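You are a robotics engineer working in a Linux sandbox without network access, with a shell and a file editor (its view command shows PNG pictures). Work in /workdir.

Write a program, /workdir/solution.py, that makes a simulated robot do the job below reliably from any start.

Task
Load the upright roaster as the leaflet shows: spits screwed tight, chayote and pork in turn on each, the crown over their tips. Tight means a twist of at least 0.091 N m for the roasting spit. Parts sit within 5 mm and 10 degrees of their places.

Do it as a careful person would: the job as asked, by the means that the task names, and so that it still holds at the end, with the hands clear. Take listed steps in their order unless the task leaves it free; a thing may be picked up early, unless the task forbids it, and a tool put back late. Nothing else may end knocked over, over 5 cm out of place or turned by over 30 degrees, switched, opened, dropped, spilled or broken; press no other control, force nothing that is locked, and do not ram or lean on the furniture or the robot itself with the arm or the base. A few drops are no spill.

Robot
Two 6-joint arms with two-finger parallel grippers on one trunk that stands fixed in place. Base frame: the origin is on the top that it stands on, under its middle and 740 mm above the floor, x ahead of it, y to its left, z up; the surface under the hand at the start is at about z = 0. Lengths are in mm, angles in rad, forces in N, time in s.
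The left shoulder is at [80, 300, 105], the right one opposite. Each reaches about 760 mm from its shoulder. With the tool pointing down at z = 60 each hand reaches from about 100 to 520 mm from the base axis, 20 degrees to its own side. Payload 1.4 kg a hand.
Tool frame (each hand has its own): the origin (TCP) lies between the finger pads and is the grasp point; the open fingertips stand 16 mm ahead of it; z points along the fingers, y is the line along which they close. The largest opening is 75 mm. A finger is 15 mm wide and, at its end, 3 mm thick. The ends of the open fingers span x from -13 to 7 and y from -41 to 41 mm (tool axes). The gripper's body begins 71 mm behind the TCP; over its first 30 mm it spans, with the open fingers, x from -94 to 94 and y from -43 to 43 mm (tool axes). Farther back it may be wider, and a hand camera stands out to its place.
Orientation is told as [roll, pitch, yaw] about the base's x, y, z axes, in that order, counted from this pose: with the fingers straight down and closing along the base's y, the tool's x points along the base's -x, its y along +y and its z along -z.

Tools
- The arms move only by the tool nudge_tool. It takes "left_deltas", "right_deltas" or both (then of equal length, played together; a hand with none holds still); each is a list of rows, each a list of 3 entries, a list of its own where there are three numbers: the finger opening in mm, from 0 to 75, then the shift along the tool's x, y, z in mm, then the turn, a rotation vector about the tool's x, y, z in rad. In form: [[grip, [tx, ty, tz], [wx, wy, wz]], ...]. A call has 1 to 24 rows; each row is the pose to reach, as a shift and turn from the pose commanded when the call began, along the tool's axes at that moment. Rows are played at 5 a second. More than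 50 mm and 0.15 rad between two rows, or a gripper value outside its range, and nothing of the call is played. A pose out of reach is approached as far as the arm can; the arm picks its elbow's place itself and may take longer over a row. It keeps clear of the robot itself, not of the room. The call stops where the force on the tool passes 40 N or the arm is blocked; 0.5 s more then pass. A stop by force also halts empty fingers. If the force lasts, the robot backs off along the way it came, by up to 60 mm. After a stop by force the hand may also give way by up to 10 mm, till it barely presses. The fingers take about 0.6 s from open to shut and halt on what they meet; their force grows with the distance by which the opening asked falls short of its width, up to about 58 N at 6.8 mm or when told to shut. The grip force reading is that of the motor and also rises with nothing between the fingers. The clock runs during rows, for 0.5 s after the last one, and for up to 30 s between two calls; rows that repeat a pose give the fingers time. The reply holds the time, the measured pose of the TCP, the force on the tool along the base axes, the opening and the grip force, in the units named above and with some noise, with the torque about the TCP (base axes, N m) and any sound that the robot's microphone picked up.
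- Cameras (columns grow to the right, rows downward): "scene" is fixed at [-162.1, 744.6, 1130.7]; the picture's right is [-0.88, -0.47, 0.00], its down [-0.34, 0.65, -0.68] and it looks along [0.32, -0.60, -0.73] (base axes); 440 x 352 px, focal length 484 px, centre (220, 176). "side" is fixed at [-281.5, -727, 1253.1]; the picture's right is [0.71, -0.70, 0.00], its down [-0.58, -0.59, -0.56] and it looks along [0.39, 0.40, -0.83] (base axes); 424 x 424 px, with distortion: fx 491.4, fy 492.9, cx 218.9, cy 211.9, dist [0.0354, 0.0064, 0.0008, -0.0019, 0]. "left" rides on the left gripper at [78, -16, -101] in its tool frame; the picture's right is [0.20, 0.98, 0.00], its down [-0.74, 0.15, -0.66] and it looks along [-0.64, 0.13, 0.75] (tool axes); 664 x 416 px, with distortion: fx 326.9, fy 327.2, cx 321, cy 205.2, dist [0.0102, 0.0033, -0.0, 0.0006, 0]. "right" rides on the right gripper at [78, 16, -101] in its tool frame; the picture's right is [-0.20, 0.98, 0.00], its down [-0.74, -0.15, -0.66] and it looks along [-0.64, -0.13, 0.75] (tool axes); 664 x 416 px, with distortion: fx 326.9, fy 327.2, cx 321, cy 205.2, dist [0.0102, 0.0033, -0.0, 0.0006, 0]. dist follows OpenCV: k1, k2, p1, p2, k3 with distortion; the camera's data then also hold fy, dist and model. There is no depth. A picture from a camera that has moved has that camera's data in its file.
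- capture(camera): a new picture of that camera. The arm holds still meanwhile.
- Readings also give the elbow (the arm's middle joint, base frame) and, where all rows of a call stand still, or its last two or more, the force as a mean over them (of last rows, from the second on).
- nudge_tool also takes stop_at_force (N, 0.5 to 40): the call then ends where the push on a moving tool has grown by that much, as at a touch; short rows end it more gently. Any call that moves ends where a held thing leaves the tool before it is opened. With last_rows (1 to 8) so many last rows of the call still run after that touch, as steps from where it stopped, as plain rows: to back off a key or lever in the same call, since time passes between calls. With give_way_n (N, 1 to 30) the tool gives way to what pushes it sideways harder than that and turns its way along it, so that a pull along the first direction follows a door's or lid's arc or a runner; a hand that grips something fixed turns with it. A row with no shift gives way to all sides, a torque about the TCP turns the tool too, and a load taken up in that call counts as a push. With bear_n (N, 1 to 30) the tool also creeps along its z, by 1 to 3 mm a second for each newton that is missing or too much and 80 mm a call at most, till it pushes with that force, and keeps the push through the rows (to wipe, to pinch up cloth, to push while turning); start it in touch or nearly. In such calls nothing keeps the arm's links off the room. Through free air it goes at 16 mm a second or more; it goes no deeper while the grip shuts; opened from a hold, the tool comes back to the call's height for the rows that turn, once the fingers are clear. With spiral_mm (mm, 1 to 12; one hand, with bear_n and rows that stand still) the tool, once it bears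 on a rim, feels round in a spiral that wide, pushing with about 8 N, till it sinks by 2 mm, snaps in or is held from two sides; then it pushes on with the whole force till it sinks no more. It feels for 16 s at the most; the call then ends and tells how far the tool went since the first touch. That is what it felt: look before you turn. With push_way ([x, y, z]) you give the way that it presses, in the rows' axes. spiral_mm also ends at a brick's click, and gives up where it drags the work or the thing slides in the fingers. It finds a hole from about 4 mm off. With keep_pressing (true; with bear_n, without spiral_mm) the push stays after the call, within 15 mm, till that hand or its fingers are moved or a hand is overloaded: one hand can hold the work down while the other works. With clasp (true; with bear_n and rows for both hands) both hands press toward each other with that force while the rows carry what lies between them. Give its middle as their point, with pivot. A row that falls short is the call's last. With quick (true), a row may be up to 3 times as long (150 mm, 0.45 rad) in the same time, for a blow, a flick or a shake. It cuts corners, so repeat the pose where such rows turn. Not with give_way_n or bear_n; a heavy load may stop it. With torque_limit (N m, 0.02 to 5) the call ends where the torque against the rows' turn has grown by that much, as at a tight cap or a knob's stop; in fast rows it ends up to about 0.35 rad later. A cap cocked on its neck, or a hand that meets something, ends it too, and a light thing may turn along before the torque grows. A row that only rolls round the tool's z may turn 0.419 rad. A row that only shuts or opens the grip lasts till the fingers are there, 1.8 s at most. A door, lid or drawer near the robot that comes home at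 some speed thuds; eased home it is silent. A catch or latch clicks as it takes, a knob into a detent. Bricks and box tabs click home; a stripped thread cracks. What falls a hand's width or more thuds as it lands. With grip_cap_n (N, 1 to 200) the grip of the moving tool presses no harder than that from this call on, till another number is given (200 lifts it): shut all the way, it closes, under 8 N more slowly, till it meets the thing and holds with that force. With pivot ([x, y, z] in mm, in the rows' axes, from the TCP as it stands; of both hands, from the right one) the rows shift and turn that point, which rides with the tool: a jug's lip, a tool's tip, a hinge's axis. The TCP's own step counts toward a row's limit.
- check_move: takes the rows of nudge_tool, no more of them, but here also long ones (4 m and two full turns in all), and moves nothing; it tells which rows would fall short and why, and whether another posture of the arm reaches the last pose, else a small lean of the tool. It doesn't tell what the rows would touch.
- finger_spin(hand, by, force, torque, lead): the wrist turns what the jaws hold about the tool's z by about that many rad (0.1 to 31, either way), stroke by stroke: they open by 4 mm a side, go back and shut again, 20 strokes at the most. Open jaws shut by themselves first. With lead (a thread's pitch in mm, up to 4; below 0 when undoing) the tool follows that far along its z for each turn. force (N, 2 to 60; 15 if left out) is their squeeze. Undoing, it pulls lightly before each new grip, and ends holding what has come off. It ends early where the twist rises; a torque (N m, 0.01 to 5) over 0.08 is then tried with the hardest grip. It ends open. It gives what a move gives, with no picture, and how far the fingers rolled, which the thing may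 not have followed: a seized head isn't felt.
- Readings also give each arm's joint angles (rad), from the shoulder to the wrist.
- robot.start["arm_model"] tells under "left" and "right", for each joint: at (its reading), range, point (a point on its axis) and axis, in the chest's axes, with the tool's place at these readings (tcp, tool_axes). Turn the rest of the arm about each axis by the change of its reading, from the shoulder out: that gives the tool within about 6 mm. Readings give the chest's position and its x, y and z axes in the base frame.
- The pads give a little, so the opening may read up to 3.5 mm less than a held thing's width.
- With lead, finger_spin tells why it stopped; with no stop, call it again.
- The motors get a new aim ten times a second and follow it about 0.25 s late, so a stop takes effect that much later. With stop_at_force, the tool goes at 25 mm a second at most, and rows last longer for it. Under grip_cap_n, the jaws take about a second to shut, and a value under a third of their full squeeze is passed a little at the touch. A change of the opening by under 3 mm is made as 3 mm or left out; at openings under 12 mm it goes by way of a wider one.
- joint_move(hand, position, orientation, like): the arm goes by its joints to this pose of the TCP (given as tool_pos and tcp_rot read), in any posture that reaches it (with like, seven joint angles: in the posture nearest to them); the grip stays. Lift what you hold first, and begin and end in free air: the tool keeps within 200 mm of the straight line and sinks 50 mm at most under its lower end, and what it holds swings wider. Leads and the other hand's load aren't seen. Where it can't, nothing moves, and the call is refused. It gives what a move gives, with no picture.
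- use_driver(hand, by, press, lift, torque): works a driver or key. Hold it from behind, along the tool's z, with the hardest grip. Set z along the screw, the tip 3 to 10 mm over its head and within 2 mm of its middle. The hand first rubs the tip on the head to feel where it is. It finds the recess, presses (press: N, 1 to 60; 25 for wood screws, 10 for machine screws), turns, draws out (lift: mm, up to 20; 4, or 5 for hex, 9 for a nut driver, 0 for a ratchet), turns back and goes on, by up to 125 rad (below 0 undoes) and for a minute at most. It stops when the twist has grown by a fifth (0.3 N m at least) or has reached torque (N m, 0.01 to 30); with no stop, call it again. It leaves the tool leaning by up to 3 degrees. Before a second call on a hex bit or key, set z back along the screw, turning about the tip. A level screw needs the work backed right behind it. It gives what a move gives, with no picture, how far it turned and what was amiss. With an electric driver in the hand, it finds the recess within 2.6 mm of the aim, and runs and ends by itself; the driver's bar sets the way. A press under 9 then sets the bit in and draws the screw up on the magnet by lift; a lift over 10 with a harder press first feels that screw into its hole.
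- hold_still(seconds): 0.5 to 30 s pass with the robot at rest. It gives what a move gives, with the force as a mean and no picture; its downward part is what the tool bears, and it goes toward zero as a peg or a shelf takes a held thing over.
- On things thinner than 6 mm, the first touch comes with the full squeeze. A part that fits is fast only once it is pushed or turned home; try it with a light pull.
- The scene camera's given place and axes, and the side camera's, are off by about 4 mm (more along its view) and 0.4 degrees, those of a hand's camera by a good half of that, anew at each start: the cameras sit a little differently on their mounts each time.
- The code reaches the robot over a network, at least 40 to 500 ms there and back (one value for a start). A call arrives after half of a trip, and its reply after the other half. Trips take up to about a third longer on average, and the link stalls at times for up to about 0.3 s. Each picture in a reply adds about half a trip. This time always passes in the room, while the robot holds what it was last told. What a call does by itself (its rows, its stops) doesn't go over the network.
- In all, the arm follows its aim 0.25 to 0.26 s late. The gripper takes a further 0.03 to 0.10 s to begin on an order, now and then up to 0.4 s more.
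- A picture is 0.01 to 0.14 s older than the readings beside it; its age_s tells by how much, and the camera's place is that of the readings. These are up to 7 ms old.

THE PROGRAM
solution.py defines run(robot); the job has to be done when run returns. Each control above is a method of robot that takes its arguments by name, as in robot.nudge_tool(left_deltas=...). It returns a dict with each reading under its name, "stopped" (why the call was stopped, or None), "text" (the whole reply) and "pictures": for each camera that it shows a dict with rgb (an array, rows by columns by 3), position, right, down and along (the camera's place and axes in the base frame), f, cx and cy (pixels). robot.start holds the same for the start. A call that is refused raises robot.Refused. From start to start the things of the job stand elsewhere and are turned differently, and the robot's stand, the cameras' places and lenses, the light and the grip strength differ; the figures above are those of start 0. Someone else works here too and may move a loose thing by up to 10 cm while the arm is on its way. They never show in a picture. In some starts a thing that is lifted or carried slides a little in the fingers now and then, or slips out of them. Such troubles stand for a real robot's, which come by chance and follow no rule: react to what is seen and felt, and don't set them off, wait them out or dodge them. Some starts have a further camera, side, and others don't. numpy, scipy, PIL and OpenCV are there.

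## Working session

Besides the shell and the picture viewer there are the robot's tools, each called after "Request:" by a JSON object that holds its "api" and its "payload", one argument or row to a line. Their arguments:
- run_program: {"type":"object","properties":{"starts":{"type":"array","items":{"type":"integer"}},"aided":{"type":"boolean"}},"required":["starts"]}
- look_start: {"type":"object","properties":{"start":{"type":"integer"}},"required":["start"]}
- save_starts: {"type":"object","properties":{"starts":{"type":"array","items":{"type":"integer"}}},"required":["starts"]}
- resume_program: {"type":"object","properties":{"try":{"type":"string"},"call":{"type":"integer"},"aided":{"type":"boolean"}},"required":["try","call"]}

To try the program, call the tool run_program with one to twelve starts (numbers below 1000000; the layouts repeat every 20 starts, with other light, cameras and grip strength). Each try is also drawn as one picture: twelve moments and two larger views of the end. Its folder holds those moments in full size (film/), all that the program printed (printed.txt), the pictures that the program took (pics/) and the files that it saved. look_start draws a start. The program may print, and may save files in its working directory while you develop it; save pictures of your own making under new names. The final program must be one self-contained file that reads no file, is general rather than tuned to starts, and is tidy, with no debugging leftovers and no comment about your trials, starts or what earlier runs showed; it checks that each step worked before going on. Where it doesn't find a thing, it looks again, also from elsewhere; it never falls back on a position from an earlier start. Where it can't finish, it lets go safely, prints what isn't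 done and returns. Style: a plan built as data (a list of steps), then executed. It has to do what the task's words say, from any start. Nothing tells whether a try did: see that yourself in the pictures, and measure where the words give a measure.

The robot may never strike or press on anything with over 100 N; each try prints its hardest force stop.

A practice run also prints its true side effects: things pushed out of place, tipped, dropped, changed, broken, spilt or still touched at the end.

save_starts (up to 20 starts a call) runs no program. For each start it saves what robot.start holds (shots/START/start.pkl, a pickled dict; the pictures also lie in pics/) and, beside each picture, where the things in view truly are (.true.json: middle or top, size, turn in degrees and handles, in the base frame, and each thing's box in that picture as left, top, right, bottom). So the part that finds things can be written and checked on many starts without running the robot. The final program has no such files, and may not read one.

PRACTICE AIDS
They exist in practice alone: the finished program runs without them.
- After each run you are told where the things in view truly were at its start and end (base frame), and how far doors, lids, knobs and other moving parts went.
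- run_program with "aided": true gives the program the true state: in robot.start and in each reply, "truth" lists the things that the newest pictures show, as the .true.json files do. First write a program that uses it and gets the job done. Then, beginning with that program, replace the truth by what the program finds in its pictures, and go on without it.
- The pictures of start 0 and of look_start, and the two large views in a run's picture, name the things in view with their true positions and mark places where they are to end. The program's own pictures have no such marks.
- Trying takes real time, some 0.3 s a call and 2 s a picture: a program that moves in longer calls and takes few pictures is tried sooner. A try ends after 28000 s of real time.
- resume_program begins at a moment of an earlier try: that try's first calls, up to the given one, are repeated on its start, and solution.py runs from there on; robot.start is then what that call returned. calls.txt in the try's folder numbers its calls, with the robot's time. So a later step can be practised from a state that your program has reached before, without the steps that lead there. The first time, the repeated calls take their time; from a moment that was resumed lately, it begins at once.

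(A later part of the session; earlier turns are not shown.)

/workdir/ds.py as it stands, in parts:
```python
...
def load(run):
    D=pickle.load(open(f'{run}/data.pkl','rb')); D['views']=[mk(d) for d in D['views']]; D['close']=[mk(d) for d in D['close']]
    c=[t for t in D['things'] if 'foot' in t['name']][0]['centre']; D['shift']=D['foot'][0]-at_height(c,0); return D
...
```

```bash
cd /workdir && cat src/e_room.py src/f_cal.py harness.py ed.py lg.sh
```

```text
# ---------------------------------------------------------------- keeping clear
TRAVEL_Z = 24.0


class Room:
    """What the hands must keep clear of: balls round the things and the robot, the ground and the leaflet."""

    def __init__(self, arms):
        self.arms, self.roaster, self.ground, self.things = arms, None, None, []
        self.posts = np.concatenate([balls(np.outer(np.arange(0, 500, 40), Z), 55.0)] + [
            balls(at_height(arm.chain.base, 0) + np.outer([20, 60, 100], Z), 48.0) for arm in arms])

    def other(self, arm):
        return self.arms[arm is self.arms[0]]

    def clutter(self, but=()):
        """Balls round all that is on the table."""
        found = [thing.balls() for thing in [self.roaster, *self.things] if thing is not None and thing not in but]
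        return np.concatenate(found + [self.posts] + ([self.ground.pegs] if self.ground else []))

    def off_leaflet(self, points):
        """How far points are from the leaflet; till that is measured, from a wall behind the roaster."""
        if self.roaster is None:
            return np.full(points.shape[:-1], np.inf)
        leaflet = self.ground.leaflet if self.ground else Leaflet(self.roaster.pos + (FOOT_R + 25) * X)
        x, y, z = np.moveaxis((points - leaflet.pos) @ leaflet.axes, -1, 0)
        ahead = z * np.sin(Leaflet.LEAN - DEG) - x * np.cos(Leaflet.LEAN - DEG)
        return np.maximum(ahead, np.abs(y) - Leaflet.HALF - 4) if self.ground else ahead

    def clearance(self, arm, q, gap=None, load=None, but=(), floor=BOARD_Z):
        """For each posture, the least distance of the hand and its load from everything else.

        With no floor given, the hand is at work: the other arm is parked, the ground's true shape counts,
        and the fingertips and the load may touch it.
        """
        p, axes, joint_axes, joints = arm.chain.links(np.atleast_2d(q))
        load = arm.load if load is None else load
        hulls, points = hand_shape(round(max(arm.gap, arm.opening) if gap is None else gap))
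        corners = p[:, None] + points @ np.swapaxes(axes, 1, 2)
        ground = self.ground.height(corners, 2.0) - 8 * np.clip(points[:, 2] / TIP_Z, 0, 1) if floor is None else floor
        least = np.minimum(corners[..., 2] - ground, self.off_leaflet(corners)).min(1)
        motor = joints[:, 4, None] + 55 * joint_axes[:, 4, None] * [[-1], [1]]
        least = np.minimum(least, self.off_leaflet(motor).min(1) - 45)
        other = self.other(arm)
        others = np.concatenate([self.clutter(but), other.body(other.parked if floor is None else other.q)])
        upper = joints[:, 1, None] + (joints[:, 2] - joints[:, 1])[:, None] * np.linspace(0.15, 1, 5)[:, None]
        local = (np.concatenate([np.broadcast_to(others[:, :3], (len(p), len(others), 3)), upper], 1) - p[:, None]) @ axes
        radii = np.broadcast_to(np.concatenate([others[:, 3], np.full(5, 34.0)]), local.shape[:2])
        for low, high, faces in hulls:
            box = norm(np.maximum(0, np.maximum(low - local, local - high)))
            near = np.nonzero(box - radii < least[:, None].clip(0.1, 40))
            inside = (local[near] @ faces[:, :3].T + faces[:, 3]).max(1)
            np.minimum.at(least, near[0], np.where(inside > 0, np.maximum(inside, box[near]), inside) - radii[near])
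        if len(load):
            near = np.nonzero(norm(local - load[:, :3].mean(0)) - radii < 130)
            np.minimum.at(least, near[0], between(balls(local[near], radii[near])[:, None], load))
            held = p[:, None] + load[:, :3] @ np.swapaxes(axes, 1, 2)
            above = np.inf if floor is None else held[..., 2] - floor
            least = np.minimum(least, (np.minimum(above, self.off_leaflet(held)) - load[:, 3]).min(1))
        return np.minimum(least, 40.0)

    def costs(self, arm, p, axes, lifts, gap, but=()):
        """How awkward it is to work at each pose and at some heights above it; infinite where it can't be done."""
        cost, way = np.full(p.shape[:-1], np.inf), np.stack([p + lift * Z for lift in lifts])
        q, slack = arm.chain.solve(way, axes)
        slack = slack.min(0)
        good = slack > 0.02
        if good.any():
            parts = np.array_split(q[:, good].reshape(-1, 6), 1 + good.sum() // 100)
            clear = np.concatenate([self.clearance(arm, part, gap, NOTHING, but, None) for part in parts]).reshape(len(lifts), -1).min(0)
            cost[good] = np.where(clear > 2.5, 0.08 / slack[good] + 8 / np.clip(clear, 1, 15), np.inf)
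        return cost

    def raised(self, arm, q, rise):
        """A posture above another, the tool swung outward as far as the wrist needs."""
        p, axes = arm.chain.pose(q)
        out = heading(bearing(p - arm.chain.base))
        swings = rot(np.outer(np.arange(0, 50, 6) * DEG, np.cross(out, Z)))
        postures, slack = arm.chain.solve(p + rise * Z, swings @ axes, q)
        return postures[np.argmax(slack > 0.01)] if rise > 0 and slack.max() > 0.01 else q

    def detours(self, arm, start, goal):
        """Ways from one posture to another: straight, then ever higher, then by random postures on the way."""
        yield []
        heights = arm.chain.pose(np.array([start, goal]))[0][:, 2]
        chance = np.random.default_rng(0)
        for level in (50, 80, 110, 150, 190, 240):
            ends = [self.raised(arm, q, max(level - z, 0)) for q, z in zip((start, goal), heights)]
            yield ends
        for level in (0, 80, 130, 190) * 40:
            ends = [self.raised(arm, q, max(level - z, 0)) for q, z in zip((start, goal), heights)]
            middles = (ends[0] + ends[1]) / 2 + chance.normal(0, 0.35, (30, 6))
            middles = middles[arm.chain.slack(middles) > 0.03]
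            if len(middles):
                yield [ends[0], middles[np.argmax(self.clearance(arm, middles))], ends[1]]

    def route(self, arm, goal, margin=16.0):
        """Postures that lead to a goal, as low as is safe."""
        start = arm.q
        ends = self.clearance(arm, [start, goal], floor=TRAVEL_Z) - 1.5
        best, most = None, -np.inf
        for between in self.detours(arm, start, goal):
            way = [start, *between, goal]
            path = np.concatenate([np.linspace(a, b, 2 + int(np.abs(b - a).max() / 0.025)) for a, b in zip(way, way[1:])])
            p = arm.chain.pose(path)[0]
            gone = np.cumsum(norm(np.diff(p, axis=0, prepend=p[:1])))
            wanted = np.minimum(margin, np.minimum(ends[0] + 0.1 * gone, ends[1] + 0.1 * (gone[-1] - gone)))
            spare = np.min(self.clearance(arm, path, floor=TRAVEL_Z) - wanted)
            if spare >= 0:
                return [*between, goal]
            if spare > most:
                best, most = [*between, goal], spare
        if most < -0.5 * margin:
            raise NoWay(f"no clear way for the {arm.name} hand")
        return best

    def travel(self, arm, goal):
        arm.sag = np.zeros(6)
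        arm.follow(self.route(arm, goal) + [goal] * 2)


# ---------------------------------------------------------------- where to look from
def viewpoints(room, arm, target, distance, count=1500, lowest=100.0, seed=0):
    """Random safe postures that show a target in the upper middle of the hand's picture."""
    chance = np.random.default_rng(seed)
    out = bearing(target - arm.chain.base)
    axes = rot(out * Z) @ tool_axes(0, chance.uniform(-25, 45, count) * DEG, chance.uniform(-30, 30, count) * DEG)
    axes = axes @ rot(chance.uniform(-110, 110, (count, 1)) * DEG * Z)
    seat, lens = arm.camera(np.zeros(3), axes)
    uv = arm.lens.centre * [1, 0.56] + chance.uniform(-1, 1, (count, 2)) * [90, 15]
    rays = np.einsum("nij,nj->ni", lens, arm.lens.ray(uv) @ arm.lens.axes)
    p = target - rays * chance.uniform(*distance, (count, 1)) - seat
    keep = (rays[:, 2] < -0.5) & (p[:, 2] > lowest) & (apart(p, arm.chain.base) > 120)
    q, slack = arm.chain.solve(p[keep], axes[keep])
    q = q[(slack > 0.05) & (np.abs(q[:, 0]) < 105 * DEG)]
    return q[room.clearance(arm, q, floor=lowest - TIP_Z - 30) > 25] if len(q) else q


def in_sight(room, arm, q, points, margin=25):
    """For each posture, how many pixels to the millimetre each point would get; 0 where it wouldn't show."""
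    p, axes = arm.chain.pose(q)
    eyes, lenses = arm.camera(p, axes)
    held = np.concatenate([p[:, None] + arm.load[:, :3] @ np.swapaxes(axes, 1, 2), np.tile(arm.load[:, 3:], (len(q), 1, 1))], 2)
    free = cv2.erode(arm.finger_mask(arm.opening), np.ones((margin, margin), np.uint8), borderValue=0)
    standing = np.concatenate([room.posts, room.other(arm).body()])
    grades = np.zeros((len(q), len(points)))
    for grade, eye, lens, links in zip(grades, eyes, lenses, np.concatenate([arm.body(q, hand=False), held], 1)):
        local = (points - eye) @ lens
        shown = np.nonzero((arm.lens.sample(free, arm.lens.pixel(local)) > 0) & (local[:, 2] > 50))[0]
        rays, blocks = unit(points[shown] - eye), np.concatenate([standing, links])
        along = np.clip(rays @ (blocks[:, :3] - eye).T, 0, norm(local[shown])[:, None])
        hidden = (norm(blocks[:, :3] - eye) ** 2 - 2 * along * (rays @ (blocks[:, :3] - eye).T) + along ** 2 < blocks[:, 3] ** 2).any(1)
        grade[shown] = ~hidden * arm.lens.focal[0] / norm(local[shown]) * np.maximum(-rays[:, 2], 0)
    return grades


def tour(postures, first):
    """An order that makes a short way through some postures."""
    left, way = list(postures), [first]
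    while left:
        way.append(left.pop(int(np.argmin((np.abs(np.array(left) - way[-1]) * [2, 1, 1, 1, 1, 1]).max(1)))))
    return way[1:]


def spread_out(postures, count):
    """Some of the postures, as unlike each other as can be."""
    weights = np.array([2, 1, 1, 1.5, 1.5, 0.6])
    chosen = [postures[np.argmin(norm((postures - postures.mean(0)) * weights))]]
    while len(chosen) < min(count, len(postures)):
        chosen.append(postures[np.argmax(norm((postures[:, None] - chosen) * weights).min(1))])
    return chosen


def covering(room, arm, cells, most, seed):
    """Postures whose pictures together show each cell of the table twice."""
    chance = np.random.default_rng(seed)
    targets = cells[chance.choice(len(cells), 24)]
    pool = np.concatenate([viewpoints(room, arm, t, (240, 400), 250, 110, seed + i) for i, t in enumerate(targets)])
    worth = np.clip((in_sight(room, arm, pool, cells) - 0.4) / 0.3, 0, 1)
    chosen, missing = [], np.full(len(cells), 2.0)
    while len(chosen) < most and len(pool):
        gains = np.minimum(worth, missing) @ (missing + 0.2)
        best = np.argmax(gains)
        if gains[best] < 12:
            break
        chosen.append(pool[best])
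        missing = np.maximum(missing - worth[best], 0)
        worth[np.abs(pool - pool[best]).max(1) < 0.35] = 0
    return chosen


"""dev harness: logging, checkpoints, fit pictures"""
import sys,pickle,time,traceback,os,glob,functools,json,warnings
warnings.filterwarnings('ignore',category=DeprecationWarning)
import lib
from lib import *
from ds import drawn,crop
np.set_printoptions(precision=1,suppress=True,linewidth=200)
S=dict(n=0,t=0.0,depth=0,truth=[],k=0,log=None)
def log(*a): print('%6.1f'%S['t'],' '*S['depth']+' '.join(str(x) for x in a),file=S['log'],flush=True)
def cfg():
    try: return json.load(open('/workdir/cfg.json'))
    except Exception: return {}
class Proxy:
    def __init__(s,r): s.r=r; s.start=r.start; s.Refused=r.Refused
    def __getattr__(s,n):
        def f(**k):
            try: o=getattr(s.r,n)(**k)
            except s.Refused as e: log('#REFUSED',n,e); raise
            S['n']+=1; S['t']=o.get('time',S['t'])
            if o.get('truth'): S['truth']=o['truth']
            h=k.get('hand') or ('left' if 'left_deltas' in k else 'right' if 'right_deltas' in k else None)
            if h and h+'_tool_pos' in o:
                rows=k.get(h+'_deltas'); opt={a:b for a,b in k.items() if 'deltas' not in a and a not in('position','orientation','like','hand')}
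                extra={a:b for a,b in o.items() if not any(w in a for w in ('mean force','allow a turn','stopped','text','pictures','truth','time','_tool_pos','tcp_rot','wrist_force','ft_torque','finger_','joint angles','elbow','chest'))}
                log('#%d'%S['n'],n[:5],h[0],len(rows) if rows else '',opt or '','p',np.array(o[h+'_tool_pos']),'F',np.array(o[h+'_wrist_force']),'Tz %.2f'%o[h+'_ft_torque'][2],'gap',o[h+'_finger_gap'],o[h+'_finger_force'],(o['stopped'] or '')[:150],extra or '')
            return o
        return f
def tname(t): return getattr(t,'name',type(t).__name__)
def desc(t):
    if isinstance(t,Thing): return '%s@%s tilt%.0f yaw%.0f'%(tname(t)[:5],t.pos,t.tilt/DEG,bearing(t.axes[:,0 if t.tilt<.8 else 2])/DEG)
    if isinstance(t,Arm): return t.name
    if isinstance(t,type): return t.__name__
    if isinstance(t,(list,tuple)): return '['+','.join(desc(x) for x in t[:3])+']'
    if isinstance(t,dict): return '{'+','.join(desc(x) for x in t)+'}'
    if isinstance(t,np.ndarray): return str(t) if t.size<=3 else 'arr'
    if isinstance(t,View): return 'view%d'%getattr(t,'n',0)
    if isinstance(t,float): return '%.2f'%t
    return str(t)[:40]
def traced(cls,name):
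    f=getattr(cls,name)
    @functools.wraps(f)
    def g(self,*a,**k):
        log('>',name,*[desc(x) for x in a]); S['depth']+=1; c=time.process_time()
        try: r=f(self,*a,**k)
        except Trouble as e: S['depth']-=1; log('<',name,'TROUBLE',e); raise
        S['depth']-=1; c=time.process_time()-c
        if r is not None or c>3: log('<',name,desc(r),'cpu%.1f'%c)
        return r
    setattr(cls,name,g)
def near_truth(t):
    key=tname(t).split()[0].replace('roaster','foot'); c=t.at(56*Z) if isinstance(t,Spit) else t.at(15*Z) if isinstance(t,Crown) else t.at(11*Z) if isinstance(t,Roaster) else t.pos
    L=[x for x in S['truth'] if key in x['name']]
    if not L: return ''
    x=min(L,key=lambda x:norm(np.array(x['centre'])-c)); d=c-x['centre']
    return 'vs truth %s tilt%d yaw%d'%(d,x['tilt'],x['yaw']) if norm(d)<60 else ''
def slim(v):
    d={k:x for k,x in vars(v).items() if k in('pos','axes','focal','centre','dist','gain','tool','q','gap','n')}
    d['free']=cv2.imencode('.png',v.free)[1]; d['png']=cv2.imencode('.png',v.raw)[1]; return d
def fat(d):
    v=View.__new__(View); vars(v).update(d); v.free=cv2.imdecode(d['free'],0); v.raw=cv2.imdecode(d['png'],1); return v
def install():
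    for cls in (Scout,Handler,Job):
        for name,f in list(vars(cls).items()):
            if callable(f) and not name.startswith('_') and name not in cfg().get('quiet',[])+['by_distance','look','use','park','pick_costs','fit_costs','heights','over_place','pinches','spots','raising','look_from'][:] : traced(cls,name)
    for name in ('lower','settle'): traced(Arm,name)
    play0=Arm.play
    def play2(self,postures,**k):
        q0=self.q; r=play0(self,postures,**k)
        if cfg().get('lag'):
            with np.printoptions(precision=2): log('  lag',(self.q-postures[-1])/DEG,'moved',(self.q-q0)/DEG,'sag',self.sag/DEG)
        return r
    Arm.play=play2
    look=Arm.look
    def look2(self):
        v=look(self); v.n=S['n']; return v
    Arm.look=look2
    fit0=lib.fit
    def fit2(thing,views,ways,*a,**k):
        r=fit0(thing,views,ways,*a,**k)
        if len(views)==1 and sys._getframe(1).f_code.co_name!='refit':
            S['k']+=1; v=views[0]; os.makedirs('fits',exist_ok=True); nm='fits/%03d_%03d_%s'%(v.n,S['k'],tname(thing)[:5])
            log('fit',nm,desc(r),'moved',r.pos-thing.pos,'turn',rotvec(r.axes@thing.axes.T)/DEG,'share %.2f'%r.share,near_truth(r))
            pickle.dump((thing,slim(v),ways,a,k,r,S['truth']),open(nm+'.pkl','wb'))
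        return r
    lib.fit=fit2
    cal0=lib.calibrate
    def cal2(arm,sightings,foot,first):
        r=cal0(arm,sightings,foot,first); log('calibrated',arm.name,len(sightings),'misfit %.2f'%r[1],desc(r[0]),near_truth(r[0]),'offsets',(arm.nominal.at-arm.chain.at)/DEG); return r
    lib.calibrate=cal2
    st0=lib.take_stock
    def st2(views,*a):
        r=st0(views,*a)
        for t in r: log('stock',desc(t),'share %.2f'%t.share,near_truth(t))
        if cfg().get('stock'): pickle.dump(([slim(v) for v in views],a,r,S['truth']),open('stock_%04d.pkl'%S['n'],'wb'))
        return r
    lib.take_stock=st2
def checkpoint(job,i):
    rb,job.link.robot=job.link.robot,None
    for a in job.arms: a.lens.shed()
    pickle.dump((i,job,S['truth']),open('ck_%04d.pkl'%S['n'],'wb')); job.link.robot=rb
def run(robot):
    S['log']=open('log.txt','a'); install(); rb=Proxy(robot); C=cfg()
    try:
        if robot.start['time']<0.01: job,first=Job(rb),0; S['truth']=robot.start.get('truth',[])
        else:
            d,n=C['resume']; first,job,S['truth']=pickle.load(open(f'/workdir/runs/{d}/ck_{n:04d}.pkl','rb')); S['n']=n
            job.link.robot=rb; job.link.reading.update({k:v for k,v in robot.start.items() if k!='pictures'})
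        if C.get('tries'): lib.TRIES=C['tries']
        if C.get('script'):
            import importlib; return importlib.import_module(C['script']).main(job,log,S)
        for i,(title,step,args) in list(enumerate(PLAN))[first:C.get('last',99)+1]:
            log('=== step',i,title,'call',S['n']); checkpoint(job,i)
            if not carry_out(job,title,getattr(Job,step.__name__),args):
                print('FAILED at',i,title); break
        else: checkpoint(job,i+1)
        print('end t=%.0f cpu=%.0f'%(S['t'],time.process_time()))
    except Exception:
        traceback.print_exc(file=S['log']); S['log'].flush(); print(traceback.format_exc()[-600:])
"""ed(file, old, new)"""
import glob
def ed(old,new,count=1):
    hits=[f for f in sorted(glob.glob('/workdir/src/*.py')) if old in open(f).read()]
    assert len(hits)==1,(hits,old[:80])
    s=open(hits[0]).read(); assert s.count(old)==count,(s.count(old),old[:80])
    open(hits[0],'w').write(s.replace(old,new))
def method(name,new,indent=4):
    """replace a whole def"""
    import re
    pad=' '*indent; pat=re.compile(r'^%sdef %s\(.*?(?=^%s(?:def |@)|^\S|\Z)'%(pad,name,pad) if indent else r'^def %s\(.*?(?=^\S|\Z)'%name,re.S|re.M)
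    hits=[(f,m) for f in sorted(glob.glob('/workdir/src/*.py')) for m in [list(pat.finditer(open(f).read()))] if m]
    assert len(hits)==1 and len(hits[0][1])==1,(name,hits)
    f,(m,)=hits[0]; s=open(f).read(); old=m.group(0); tail=old[len(old.rstrip('\n')):]
    open(f,'w').write(s[:m.start()]+(new.strip('\n')+tail if new.strip() else tail[2:])+s[m.end():])
#!/bin/bash
# lg.sh run step [-a]: log from step on
f=$(ls -d /workdir/runs/$1* | tail -1)/log.txt
if [ "$3" = "-a" ]; then sed -n "/=== step $2 /,\$p" $f; else sed -n "/=== step $2 /,\$p" $f | grep -v '^ *[0-9.]* *#[0-9]'; fi | grep -v "< sight_held\|> sight\|> peek\|< peek\|> loose\|> best_\|> settle\|> lower\|stroke_room\|best_turn\|> let_go\|< loose" | sed 's/; the commanded.*//; s/stopped in row/STOP/; s/the force on the tool changed by as much as was asked/touch/; s/{.grip_cap_n.: 200}//; s/nudge //; s/stop_at_force/s/; s/  */ /g; s/ cpu[0-9.]*//; s/fits\///; s/\[ /[/g; s/ \]/]/g' | cut -c1-${W:-170}
```

```bash
cd /workdir && cat src/b_view.py | head -175; W=200 ./lg.sh 034_start23 1 -a | sed -n 1,140p
```

```text
# ---------------------------------------------------------------- pictures
class View:
    """A picture with its lens and its camera's place; colours are balanced on the grey table."""

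    def __init__(self, picture, gain=None):
        self.raw = np.asarray(picture["rgb"], np.uint8)
        self.pos = np.array(picture["position"], float)
        self.axes = orthonormal(np.array([picture[k] for k in ("right", "down", "along")], float).T)
        self.focal = np.array([picture["f"], picture.get("fy") or picture["f"]], float)
        self.centre = np.array([picture["cx"], picture["cy"]], float)
        dist = picture.get("dist")
        self.dist = np.zeros(5) if dist is None else np.array(dist, float)
        self.free = np.ones(self.raw.shape[:2], np.uint8)
        self.gain = neutral_gain(self.raw[::4, ::4].reshape(-1, 3)) if gain is None else gain

    def shed(self):
        """Drop the layers made from the picture; they are made again when needed."""
        for name, member in vars(View).items():
            if isinstance(member, cached_property):
                vars(self).pop(name, None)

    @cached_property
    def rgb(self):
        return self.raw * np.float32(self.gain)

    @cached_property
    def grey(self):
        return self.rgb.mean(2)

    @cached_property
    def logs(self):
        return np.log(cv2.GaussianBlur(self.rgb, (0, 0), 0.8) + 8)

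    @property
    def red(self):
        return self.logs[..., 0] - self.logs[..., 1]

    @property
    def blue(self):
        return self.logs[..., 2] - self.logs[..., 1]

    def tensor(self, layers, faint):
        """Edges as doubled-angle normals, of length 1 on a clear edge."""
        gx, gy = (cv2.Sobel(np.dstack(layers), -1, i, 1 - i, scale=1 / 8) for i in (1, 0))
        xx, yy, xy = (np.einsum("ijk,ijk->ij", a, b) for a, b in ((gx, gx), (gy, gy), (gx, gy)))
        level = cv2.dilate(xx + yy, cv2.getStructuringElement(cv2.MORPH_ELLIPSE, (5, 5))) + faint ** 2
        return np.dstack([xx - yy, 2 * xy]) * (self.free / level)[..., None]

    @cached_property
    def all_edges(self):
        return self.tensor([self.logs.mean(2), 1.5 * self.red, self.blue], 0.035)

    @cached_property
    def colour_edges(self):
        return self.tensor([0.2 * self.logs.mean(2), 1.5 * self.red, self.blue], 0.035)

    def distort(self, n):
        k1, k2, p1, p2, k3 = self.dist
        x, y = n[..., 0], n[..., 1]
        r = np.minimum(x * x + y * y, 3.0)
        g = 1 + r * (k1 + r * (k2 + r * k3))
        return np.stack([x * g + 2 * p1 * x * y + p2 * (r + 2 * x * x),
                         y * g + 2 * p2 * x * y + p1 * (r + 2 * y * y)], -1)

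    def pixel(self, local):
        """Pixels of points given in the camera's own axes."""
        n = np.clip(local[..., :2] / np.maximum(local[..., 2:], 1e-3), -9, 9)
        return self.distort(n) * self.focal + self.centre

    def project(self, points):
        return self.pixel((np.asarray(points, float) - self.pos) @ self.axes)

    def ray(self, uv):
        d = n = (np.asarray(uv, float) - self.centre) / self.focal
        for _ in range(4):
            n = n + d - self.distort(n)
        return unit(np.concatenate([n, np.ones(n.shape[:-1] + (1,))], -1)) @ self.axes.T

    def on_plane(self, uv, z):
        d = self.ray(uv)
        return self.pos + d * ((z - self.pos[2]) / np.minimum(d[..., 2:], -1e-3))

    def scale(self, point):
        """Pixels to the millimetre at a point."""
        return self.focal[0] / max((np.asarray(point) - self.pos) @ self.axes[:, 2], 1.0)

    def sample(self, image, uv):
        flat = np.asarray(uv, np.float32).reshape(-1, 2)
        rows = np.pad(flat, ((0, 256 - len(flat) % 256), (0, 0))).reshape(-1, 256, 2)
        out = cv2.remap(image, rows, None, cv2.INTER_LINEAR, borderMode=cv2.BORDER_REPLICATE)
        return out.reshape((-1,) + image.shape[2:])[:len(flat)].reshape(np.shape(uv)[:-1] + image.shape[2:])

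    def shows(self, uv, margin=2):
        """Which pixels lie in the picture and clear of the fingers."""
        size = np.array(self.free.shape[::-1])
        return np.all((uv >= margin) & (uv <= size - 1 - margin), -1) & (self.sample(self.free, uv) > 0)

    def without(self, balls):
        """This picture with what some balls hide struck from it."""
        view = copy.copy(self)
        view.free = self.free.copy()
        for *centre, radius in balls:
            rim = (circle(np.array(centre), radius, unit(centre - self.pos), 16) - self.pos) @ self.axes
            if rim[:, 2].min() > 10:
                cv2.fillConvexPoly(view.free, np.int32(np.round(self.pixel(rim))), 0)
        return view

    def edges(self, image, uv, normals, reach, least):
        """The strongest fall of an image along each normal: its pixel, and whether there is one."""
        s = np.arange(-reach - 2, reach + 2.01, 0.5)
        side = normals[:, ::-1] * [1, -1]
        line = uv[:, None] + normals[:, None] * s[:, None]
        profile = sum(self.sample(image, line + k * side[:, None]) for k in (-1, 0, 1)) / 3
        fall = -2 * ndimage.gaussian_filter1d(profile, 1.5, axis=1, order=1)
        k = 4 + np.argmax(fall[:, 4:-4] * (1 - 0.4 * (s[4:-4] / reach) ** 2), 1)
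        a, b, c = (fall[np.arange(len(k)), k + i] for i in (-1, 0, 1))
        shift = np.clip(0.5 * (a - c) / np.minimum(a - 2 * b + c, -1e-9), -1, 1)
        found = uv + normals * (s[k] + 0.5 * shift)[:, None]
        return found, (b > least) & (b >= np.maximum(a, c)) & self.shows(found) & self.shows(uv)


def neutral_gain(colours):
    """Gains that turn the commonest faint tint into grey."""
    colours = colours[(colours.max(1) < 245) & (colours.min(1) > 30)].astype(float)
    tint = np.log(colours / colours.mean(1, keepdims=True))
    warmth = tint[:, 0] - tint[:, 2]
    levels = np.arange(-0.25, 0.4, 0.02)
    near = np.abs(warmth - levels[:, None]) < 0.06
    return np.exp(-np.median(tint[near[np.argmax(near.sum(1))]], 0)) if near.any() else np.ones(3)


def outward(uv):
    """Unit normals of a closed convex outline."""
    t = np.roll(uv, -1, 0) - np.roll(uv, 1, 0)
    n = unit(t[:, ::-1] * [1, -1])
    return n if np.sum(n * (uv - uv.mean(0))) > 0 else -n


def blobs(mask, least):
    """The connected patches of a mask, largest first."""
    count, labels, stats, _ = cv2.connectedComponentsWithStats(mask.astype(np.uint8))
    order = 1 + np.argsort(-stats[1:count, cv2.CC_STAT_AREA])
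    return [labels == i for i in order if stats[i, cv2.CC_STAT_AREA] >= least]


def opened(mask, size=3):
    return cv2.morphologyEx(mask.astype(np.uint8), cv2.MORPH_OPEN, np.ones((size, size), np.uint8)) > 0


def centroid(mask):
    return np.argwhere(mask).mean(0)[::-1]


def outline(mask):
    contours, _ = cv2.findContours(mask.astype(np.uint8), cv2.RETR_EXTERNAL, cv2.CHAIN_APPROX_NONE)
    return max(contours, key=len)[:, 0].astype(float)


def robust_fit(residuals, x, steps, prior, mean=None, soft=0.7, rounds=6):
    """Gauss-Newton with Cauchy weights and a Gaussian prior; gives the fit, its residuals and information."""
    x, prior = np.array(x, float), 1 / np.asarray(prior, float) ** 2
    mean = np.zeros(len(x)) if mean is None else mean
    for _ in range(rounds):
        r = residuals(x)
        jac = np.stack([(residuals(x + d) - r) / s for d, s in zip(np.diag(steps), steps)], -1)
        weighted = jac.T / (1 + (r / soft) ** 2)
        x -= np.linalg.solve(weighted @ jac + np.diag(prior), weighted @ r + prior * (x - mean))
    return x, residuals(x), weighted @ jac


 153.9 === step 1 set spit 1 on its stud call 92
 153.9 > set_spit 0
 153.9 > fetch Spit 0
 153.9 > stand_up [spit@[307.7 293.4 24.8] tilt95 yaw23,spit@[501.9 108.5 27.] tilt105 yaw-107,spit@[397.5 162.1 25.8] tilt96 yaw23] {right,left}
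 153.9 < best_pinch [left,spit@[307.7 293.4 24.8] tilt95 yaw23,20]
 180.5 #93 l 13 p [375.5 316.6 78.5] F [-3.3 0. -0.9] Tz 0.04 gap 75.0 0.0 
 180.5 fit 094_001_spit spit@[305.9 294.8 24.8] tilt95 yaw23 moved [-1.7 1.3 0.] turn [-0. 0. -0.1] share 0.64 vs truth [0.3 7.6 -0.3] tilt97 yaw93
 182.8 #95 l 6 p [390.8 327.2 52.7] F [3.7 1.8 -0.7] Tz -0.04 gap 20.3 0.1 
 183.8 #96 l 2 p [392.2 327.1 51.7] F [2.7 0.7 0.2] Tz -0.03 gap 20.3 0.0 
 183.8 < settle [-0.5 -0.4 -1.4]
 185.7 #97 l 5 {'s': 8} p [391.7 327.3 31.6] F [0. -0.4 1.] Tz 0.01 gap 20.3 0.0 
 188.1 #98 l 13 {'s': 4} p [392.1 327.8 25.6] F [2.8 0.5 2.9] Tz 0.02 gap 20.3 0.1 STOP 9 (left hand): touch
 188.9 #99 joint l p [392.1 327.7 25.6] F [2.3 1. 2.] Tz 0.02 gap 20.3 0.0 
 188.9 < lower 2.55
 190.1 #100 l 2 p [391.5 327.3 26.2] F [3.7 0.9 1.2] Tz 0.02 gap 20.3 0.1 
 190.1 > pinch left
 192.2 #101 l 5 p [391. 327.4 26.3] F [0.3 -0.2 -1.4] Tz 0.02 gap 5.9 46.2 
 193.2 #102 l 2 p [391.1 327.4 26.3] F [-0.6 0.1 -1.] Tz 0.00 gap 5.9 46.1 
 194.5 #103 l 2 p [391.2 327.4 26.4] F [-1.1 0.5 -1.1] Tz 0.01 gap 15.8 0.1 
 196.4 #104 l 5 p [391. 327.6 26.6] F [-0.7 -0.9 -1.2] Tz -0.01 gap 6.7 5.4 
 197.5 #105 l 2 p [391.1 327.6 26.6] F [-0.9 -0.4 0.2] Tz 0.00 gap 6.7 5.9 
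 198.8 #106 l 2 p [391.1 327.6 26.7] F [-0.9 -1.1 0.1] Tz 0.03 gap 15.7 0.1 
 200.5 #107 l 5 p [391.4 327.6 26.8] F [-1. -0.6 0.1] Tz -0.02 gap 6.6 5.9 
 201.6 #108 l 2 p [391.5 327.6 26.8] F [-0.7 0. -0.4] Tz -0.02 gap 6.6 6.4 
 202.9 #109 l 2 p [391.5 327.3 27.] F [2.6 1. -0.3] Tz 0.03 gap 15.7 0.1 
 204.8 #110 l 5 p [391.6 327.3 26.8] F [0.3 0.1 -0.6] Tz 0.00 gap 7.2 0.0 
 205.8 #111 l 2 p [391.6 327.3 26.8] F [0.7 0.4 -1.] Tz -0.01 gap 7.2 0.2 
 207.1 #112 l 2 p [391.2 326.9 26.9] F [2.5 1.3 1.3] Tz -0.01 gap 16.2 0.0 
 209.2 #113 l 5 p [391.3 327.6 26.9] F [2.2 0.5 0.9] Tz 0.03 gap 6.7 1.5 
 210.3 #114 l 2 p [391.2 327.6 26.9] F [2.5 0.7 0.4] Tz -0.01 gap 6.7 1.5 
 211.6 #115 l 2 p [391.3 327.6 27.5] F [-2.6 0.1 -0.8] Tz -0.02 gap 15.8 0.0 
 213.5 #116 l 5 p [391.5 327.3 27.6] F [4.2 0.8 2.9] Tz -0.03 gap 6.6 6.3 
 214.6 #117 l 2 p [391.5 327.3 27.6] F [3.5 0.4 1.2] Tz -0.01 gap 6.6 5.3 
 218.7 #118 l 17 p [337.9 304.7 136.9] F [-0.4 0.1 -1.8] Tz -0.06 gap 6.7 6.8 
 218.7 > straighten left 97.00 1.00
 218.7 fit 119_002_spit spit@[329.8 305.8 29.6] tilt6 yaw23 moved [-0.3 0.1 -3.2] turn [0.2 0.2 -0.] share 0.52 vs truth [-2.4 2.8 7.3] tilt10 yaw-122
 218.7 > put_aside left {right,left}
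 218.7 < best_hold [right,spit@[190. 12.6 0.] tilt0 yaw0,[4,7]]
 218.7 > lay_down left spit@[190. 12.6 0.] tilt0 yaw0
 224.4 #120 l 20 p [185. 6.7 137.7] F [0.8 -2.8 0.2] Tz 0.02 gap 6.7 7.1 
 224.4 fit 121_003_spit spit@[187.4 14.4 24.8] tilt1 yaw-59 moved [-0.1 0.2 0.] turn [0.6 0.2 -0.] share 0.45 vs truth [-0.7 6.5 4.8] tilt4 yaw155
 225.9 #122 l 2 p [185.9 7.2 137.6] F [0.3 1. -0.5] Tz 0.03 gap 6.7 7.1 
 225.9 < settle [-0. 1. 0.2]
 227.4 #123 l 4 {'s': 8} p [185.2 6.4 118.7] F [1.2 -0.2 0.1] Tz 0.00 gap 6.7 6.5 
 228.7 #124 l 15 {'s': 4} p [185.2 6.5 117.] F [-1.4 2.5 -2.2] Tz 0.01 gap 6.7 6.9 STOP 3 (left hand): touch
 229.6 #125 joint l p [185.1 6.5 117.1] F [-0.3 0.3 -0.5] Tz 0.00 gap 6.7 6.6 
 229.6 < lower 4.65
 230.9 #126 l 2 p [185.1 6.5 117.1] F [-0.1 0.7 1.2] Tz 0.02 gap 23.7 0.0 
 233.2 #127 l 8 p [186. 7.5 168.] F [-0.7 3.5 -1.8] Tz 0.02 gap 23.7 0.1 
 233.2 < let_go spit@[189.2 13. 4.6] tilt0 yaw-60
 233.2 < best_hold [right,spit@[189.2 13. 0.] tilt0 yaw0,[4,7]]
 233.2 > take_hold right spit@[189.2 13. 0.] tilt0 yaw0 [4,7]
 238.3 #128 l 20 p [189.2 488.7 151.2] F [0.8 1.8 1.9] Tz 0.06 gap 23.7 0.0 
 243.6 #129 r 22 p [188.1 0.7 145.6] F [-0.3 -0.4 1.5] Tz 0.00 gap 75.0 0.1 
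 243.6 fit 130_004_spit spit@[192.2 9.6 0.] tilt0 yaw0 moved [3. -3.4 0.] turn [0. 0. 0.] share 0.41 vs truth [2.2 2.6 0.] tilt0 yaw154
 245.2 #131 r 3 p [191.1 -0.9 145.5] F [0.6 0.3 1.3] Tz -0.01 gap 24.3 0.0 
 246.5 #132 r 3 p [192.8 -1.4 144.4] F [-1.3 -1.2 0.2] Tz -0.06 gap 24.3 0.1 
 247.6 #133 r 2 p [191.5 -1.1 144.3] F [0.1 1.6 1.1] Tz -0.03 gap 24.3 0.1 
 248.8 #134 r 2 p [191.5 -2.1 142.9] F [-0.4 -0.8 1.1] Tz 0.00 gap 24.3 0.0 
 248.8 < settle [0.1 0.7 3.3]
 251.5 #135 r 10 {'s': 8} p [190.4 -3.9 95.] F [1.3 3.8 0.2] Tz 0.05 gap 24.3 0.1 
 253.4 #136 r 6 {'s': 4} p [190.6 -2.9 91.7] F [0. 0.2 0.3] Tz -0.02 gap 24.3 0.0 
 255.5 #137 r 6 p [190.7 -3. 91.2] F [0.5 1.2 0.2] Tz -0.01 gap 5.8 57.9 
 257.2 #138 r 5 p [191. -3. 119.] F [0.1 -0.6 -2.1] Tz -0.02 gap 5.9 57.7 
 257.2 < fetch right
 257.2 > line_up right 0 32 20.00 [[1.50,0.50,3],[1,2,0]]
 259.8 #139 r 9 p [385.8 -103.4 158.5] F [-3.8 -2.1 -2.9] Tz 0.00 gap 5.9 57.9 
 259.8 fit 140_005_spit spit@[390.9 -95.7 67.1] tilt3 yaw-41 moved [1.2 0.7 -2.3] turn [1. -1.6 -0.] share 0.45 vs truth [1.1 0.5 -2.] tilt1 yaw113
 259.8 fit 140_006_roast roast@[336.7 -99.1 0.] tilt0 yaw-1 moved [-0.8 -1.6 0.] turn [0. 0. 0.1] share 0.81 vs truth [1.7 0.9 0.] tilt0 yaw-91
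 263.1 #141 r 11 p [382.6 -97.7 123.7] F [-3.3 -1.6 -2.2] Tz 0.02 gap 5.9 58.1 
 263.1 < settle [0.4 0.8 4.2]
 264.0 #142 r 1 {'s': 8} p [382.9 -98. 123.8] F [0.1 0.1 0.4] Tz -0.04 gap 5.9 58.7 
 267.4 #143 r 18 {'s': 4} p [383.3 -98.1 113.1] F [2.6 1.6 -0.7] Tz -0.01 gap 5.9 58.1 STOP 13 (right hand): touch
 268.3 #144 joint r p [383.7 -97.9 113.] F [-2.6 -1.4 -3.] Tz 0.01 gap 5.9 57.9 
 268.3 < lower 1.49
 269.4 #145 r 2 p [384.3 -98.1 120.6] F [-4.1 -1.8 -3.1] Tz 0.01 gap 5.9 58.1 
 269.4 > line_up right 0 32 18.00 [[1.50,0.50,0],[1,2,0]]
 271.0 #146 r 4 p [387.1 -103.3 154.4] F [-4.1 -0.6 -3.4] Tz -0.04 gap 5.9 58.0 
 271.0 fit 147_007_spit spit@[390.7 -97.9 61.4] tilt1 yaw-42 moved [0.8 0.2 0.] turn [0.2 -0.6 -0.] share 0.46 vs truth [2. -0.4 -3.6] tilt2 yaw112
 271.0 fit 147_008_roast roast@[337.8 -100.7 0.] tilt0 yaw-1 moved [1.2 -1.6 0.] turn [0. 0. 0.3] share 0.79 vs truth [2.8 -0.7 0.] tilt0 yaw-91
 274.3 #148 r 11 p [387.5 -105.5 116.6] F [2.5 2. -0.3] Tz 0.03 gap 5.9 57.9 
 275.4 #149 r 2 p [387.9 -106.3 116.3] F [2.7 2.2 -0.4] Tz -0.04 gap 5.9 58.1 
 275.4 < settle [0.4 -0.1 -0.7]
 279.1 #150 r 15 {'s': 4} p [386.1 -106.3 101.1] F [-1.8 -0.6 -0.6] Tz -0.01 gap 5.9 57.5 STOP 15 (right hand): touch
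 280.0 #151 joint r p [386. -106.1 101.1] F [-2.5 -0.9 -1.] Tz 0.04 gap 5.9 58.3 
 280.0 < lower 0.06
 280.0 > mount right 0
 281.3 #152 r 2 p [385.9 -106. 101.1] F [0.3 0.7 -0.3] Tz 0.00 gap 19.8 0.1 
 283.4 #153 r 7 p [386.6 -106.4 144.3] F [-4.5 -1.4 -1.7] Tz 0.02 gap 19.8 0.1 
 283.4 < set_spit None
 283.4 === step 2 screw spit 1 tight call 153
 283.4 > screw_tight 0
 283.4 < best_hold [right,spit@[389.8 -101.7 10.] tilt0 yaw-1,[12,3]]
 283.4 > take_hold right spit@[389.8 -101.7 10.] tilt0 yaw-1 [12,3]
 285.5 #154 r 4 p [384.7 -107. 133.9] F [3. 1.1 1.9] Tz 0.00 gap 74.9 0.0 
 285.5 fit 155_009_spit spit@[390. -101.3 10.] tilt0 yaw-1 moved [0.2 0.3 0.] turn [0. 0. 0.] share 0.41 vs truth [2. -0.3 -1.] tilt0 yaw111
 287.5 #156 r 3 p [384.5 -105.9 134.1] F [-0.6 -0.5 -0.1] Tz 0.02 gap 24.0 0.0 
 288.6 #157 r 2 p [386.7 -106.6 133.8] F [3. 1.6 2.1] Tz 0.00 gap 24.0 0.1 
 288.6 < settle [-0.2 0.3 -1.4]
 291.4 #158 r 9 {'s': 8} p [386. -106.7 88.4] F [2.6 1.3 0.] Tz 0.01 gap 24.0 0.1 
 292.9 #159 r 4 {'s': 4} p [387.4 -106.2 86.6] F [0.2 -0.3 0.] Tz -0.05 gap 24.0 0.0 
 294.9 #160 r 6 p [386.5 -105.5 85.6] F [1. 0.7 2.4] Tz 0.03 gap 5.9 58.0 
 300.4 #161 r 24 p [388.6 -104.8 85.4] F [1.3 0.9 4.2] Tz 0.07 gap 5.8 57.9 
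 301.7 #162 r 3 p [388. -104. 85.1] F [-0.1 -0.1 2.3] Tz 0.04 gap 5.8 57.4 
 303.0 #163 r 2 p [386.8 -105.1 83.7] F [-1. -0.8 -0.8] Tz 0.02 gap 17.8 0.0 
 303.0 < screw_tight TROUBLE the right hand doesn't reach there
 303.0 > recover
 304.3 #164 l 2 p [189.2 488.4 150.9] F [0.2 0. 0.4] Tz 0.03 gap 33.8 0.0 
 306.2 #165 l 6 p [188.7 488.1 191.1] F [-1.8 -1.5 -2.5] Tz -0.01 gap 33.8 0.1 
 307.5 #166 r 2 p [386.8 -104.1 83.8] F [-2.6 -1.4 -1.] Tz 0.04 gap 27.8 0.0 
 309.5 #167 r 6 p [386.9 -104.5 119.6] F [-3.4 -0.9 -1.] Tz -0.01 gap 27.8 0.1 
 309.5 > look_round [389.8 -101.7 0.]
 311.0 #168 l 4 p [188.2 486.6 151.] F [0.9 1.2 0.6] Tz -0.01 gap 75.0 0.2 
 314.2 #169 r 9 p [353.5 -155. 260.9] F [2.8 0.3 2.3] Tz -0.03 gap 75.0 0.1 
 316.6 #171 r 7 p [392.3 -111.4 165.6] F [-1.4 0.9 -0.5] Tz 0.01 gap 75.0 0.1 
 322.4 #173 r 24 p [320.5 -138.4 165.6] F [1.5 2.4 0.8] Tz 0.00 gap 75.0 0.0 
 323.5 #174 r 2 p [321.5 -139.1 166.8] F [0.6 2. 0.] Tz -0.03 gap 75.0 0.0 
 323.5 > restock [view170,view172,view175] [389.8 -101.7 0.] 130.00
 323.5 < look_round None
 323.5 < recover None
 323.5 > screw_tight 0
 323.5 < best_hold [right,spit@[389.8 -101.7 10.] tilt0 yaw-1,[12,3]]
 323.5 > take_hold right spit@[389.8 -101.7 10.] tilt0 yaw-1 [12,3]
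 330.2 #176 r 15 p [386.3 -109.1 136.] F [-4. -1.6 -1.9] Tz 0.03 gap 75.0 0.0 
 330.2 fit 177_010_spit spit@[389.6 -101.4 10.] tilt0 yaw-1 moved [-0.2 0.3 0.] turn [0. 0. 0.] share 0.42 vs truth [1.6 -0.4 -1.] tilt0 yaw-14
 332.3 #178 r 3 p [385.8 -108.7 135.2] F [0.3 0.3 1.2] Tz 0.02 gap 24.3 0.1 
 333.4 #179 r 2 p [386.7 -106.1 135.9] F [-1. -0.6 0.6] Tz 0.03 gap 24.3 0.2 
 333.4 < settle [0.2 0.9 0.7]
 336.1 #180 r 10 {'s': 8} p [385.5 -105.7 90.1] F [0.6 0.2 1.4] Tz 0.00 gap 24.3 0.1 
 338.0 #181 r 6 {'s': 4} p [386. -106.3 84.6] F [2.8 1.5 0.6] Tz -0.01 gap 24.3 0.1 
 340.1 #182 r 6 p [385.9 -105.7 84.4] F [0.7 1. 0.6] Tz -0.07 gap 5.8 57.8 
 345.6 #183 r 24 p [388.2 -104. 84.2] F [0.5 1. 2.7] Tz 0.02 gap 5.8 58.3 
 346.9 #184 r 3 p [388.2 -104.2 84.1] F [0.9 0.7 1.2] Tz 0.03 gap 5.8 58.0 
 348.6 #185 r 2 p [387.8 -103.8 84.4] F [1. 0. -0.2] Tz 0.03 gap 17.8 0.1 
 348.6 < screw_tight TROUBLE the right hand doesn't reach there
 348.6 > recover
 349.9 #186 r 2 p [387.7 -105.2 83.7] F [2.5 1.2 1.1] Tz 0.05 gap 27.8 0.0 
 351.8 #187 r 6 p [387.4 -104.8 119.9] F [-3.4 -1.6 -0.4] Tz 0.02 gap 27.8 0.1 
 351.8 > look_round [389.8 -101.7 0.]
 355.2 #188 r 10 p [323.5 -133. 192.7] F [1.4 0.8 1.4] Tz -0.04 gap 75.0 0.0 
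```

```bash
cd /workdir && ls runs/034_start22 runs/034_start23; grep -n "stock\|straighten" runs/034_start22/log.txt | cut -c1-170 | tail -20; cat ds.py | head -60; python3 -c "
import pickle
s=pickle.load(open('shots/0/start.pkl','rb')) if __import__('os').path.exists('shots/0/start.pkl') else None
print(s['arm_model']['left']['range'] if s else None)"
```

```text
runs/034_start22:
calls.txt
ck_0000.pkl
ck_0093.pkl
ck_0220.pkl
film
film.png
fits
log.txt
pics
printed.txt
solution.py
stock_0093.pkl
stock_0166.pkl
stock_0238.pkl
stock_0253.pkl

runs/034_start23:
calls.txt
ck_0000.pkl
ck_0092.pkl
ck_0153.pkl
film
film.png
fits
log.txt
pics
printed.txt
solution.py
stock_0092.pkl
stock_0175.pkl
stock_0193.pkl
70: 148.4   stock chayo@[260.  273.7  18.5] tilt0 yaw0 share 0.58 vs truth [ 2.   0.7 -0.5] tilt0 yaw103
71: 148.4   stock pork @[ 394.4 -181.9   18.5] tilt0 yaw-0 share 0.57 vs truth [ 1.4 -1.9 -0.5] tilt0 yaw-105
72: 148.4   stock pork @[ 355.5 -316.2   18.5] tilt0 yaw0 share 0.57 vs truth [ 0.5 -4.2 -0.5] tilt0 yaw37
73: 148.4   stock pork @[ 325.3 -162.5   18.5] tilt0 yaw0 share 0.56 vs truth [ 1.3 -2.5 -0.5] tilt0 yaw-90
74: 148.4   stock chayo@[254.4 353.4  18.5] tilt0 yaw0 share 0.55 vs truth [ 1.4  2.4 -0.5] tilt0 yaw149
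75: 148.4   stock pork @[ 197.  -330.7   21.6] tilt13 yaw-1 share 0.52 vs truth [-2.  -3.7  2.6] tilt0 yaw166
76: 148.4   stock spit@[368.  272.3  26.2] tilt96 yaw-22 share 0.44 
77: 148.4   stock crown@[ 504.2 -245.6   10. ] tilt0 yaw75 share 0.43 vs truth [-4.8  3.4  0. ] tilt0 yaw-135
78: 148.4   stock spit@[321.6 317.   25.2] tilt95 yaw21 share 0.43 vs truth [2.8 0.9 0.3] tilt97 yaw81
79: 148.4   stock spit@[394.9 471.3  23.1] tilt97 yaw171 share 0.37 vs truth [ 0.1 -0.6  1.1] tilt103 yaw128
80: 148.4  < restock None cpu21.3
114: 199.2    > straighten left 97.00 1.00
232: 311.0   > restock [view161,view163,view166] [288.8 -67.3   0. ] 130.00
233: 311.0    stock pork @[ 325.  -162.2   18.5] tilt0 yaw-0 share 0.55 vs truth [ 1.  -2.2 -0.5] tilt0 yaw-90
234: 311.0   < restock None cpu3.5
266: 341.2    > straighten left 97.00 1.00
394: 442.5   > restock [view234,view236,view238] [391.6 -19.8   0. ] 130.00
395: 442.5   < restock None cpu3.6
429: 474.8   > restock [view248,view251,view253] [391.6 -19.8   0. ] 130.00
430: 474.8   < restock None cpu3.5
import pickle,sys,time,glob
from lib import *
np.set_printoptions(precision=2,suppress=True,linewidth=170)
SETS=['runs/024_start20','runs/024_start35']+[f'runs/025_start{i}' for i in (22,23,25,27,29)]
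def mk(d):
    v=View.__new__(View); v.raw=d['rgb']
    for k in ('pos','axes','focal','centre','dist','free','tool','gain'): setattr(v,k,d[k])
    return v
def load(run):
    D=pickle.load(open(f'{run}/data.pkl','rb')); D['views']=[mk(d) for d in D['views']]; D['close']=[mk(d) for d in D['close']]
    c=[t for t in D['things'] if 'foot' in t['name']][0]['centre']; D['shift']=D['foot'][0]-at_height(c,0); return D
def bgr(v): return np.clip(v.rgb[...,::-1],0,255).astype(np.uint8).copy()
def sheet(ims,cols,path='v/a.png',scale=1):
    h=max(i.shape[0] for i in ims); w=max(i.shape[1] for i in ims)
    ims=[np.pad(i if i.ndim==3 else np.dstack([i]*3),((0,h-i.shape[0]+2),(0,w-i.shape[1]+2),(0,0))) for i in ims]
    while len(ims)%cols: ims.append(ims[0]*0)
    im=np.vstack([np.hstack(ims[i:i+cols]) for i in range(0,len(ims),cols)])
    cv2.imwrite(path,cv2.resize(im,None,fx=scale,fy=scale,interpolation=cv2.INTER_AREA if scale<1 else cv2.INTER_CUBIC))
def crop(v,p,mm=70,px=200,draw=()):
    u=v.project(p); k=px/(2*mm*v.scale(p)); M=np.array([[k,0,px/2-k*u[0]],[0,k,px/2-k*u[1]]])
    im=cv2.warpAffine(bgr(v),M,(px,px),flags=cv2.INTER_CUBIC)
    for pts,col in draw:
        for a in v.project(np.reshape(pts,(-1,3)))@M[:,:2].T+M[:,2]:
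            if 0<=a[0]<px-1 and 0<=a[1]<px-1: im[int(a[1]+.5),int(a[0]+.5)]=col
    return im
def drawn(th,v):
    eye=((v.pos-th.pos)@th.axes)[None]; P=[]
    for p,t in th.edges(eye):
        p,t=[np.broadcast_to(a,(1,)+a.shape[-2:])[0] for a in (p,t)]; k=norm(t)>1e-6
        for f in (-.2,0,.2): P.append(th.at(p[k]+f*unit(t[k])*np.minimum(norm(t[k]),4)[:,None]))
    return np.concatenate(P)
def show(th,v,mm=40,px=200): return crop(v,th.middle,mm,px,[(drawn(th,v),(255,0,0))])
[[-2.58309, 3.01942], [-1.53589, 2.05949], [0.0, 0.0], [0.03491, 3.05433], [-1.53589, 1.53589], [0.03491, 3.10669], [-2.05949, 2.05949]]
```

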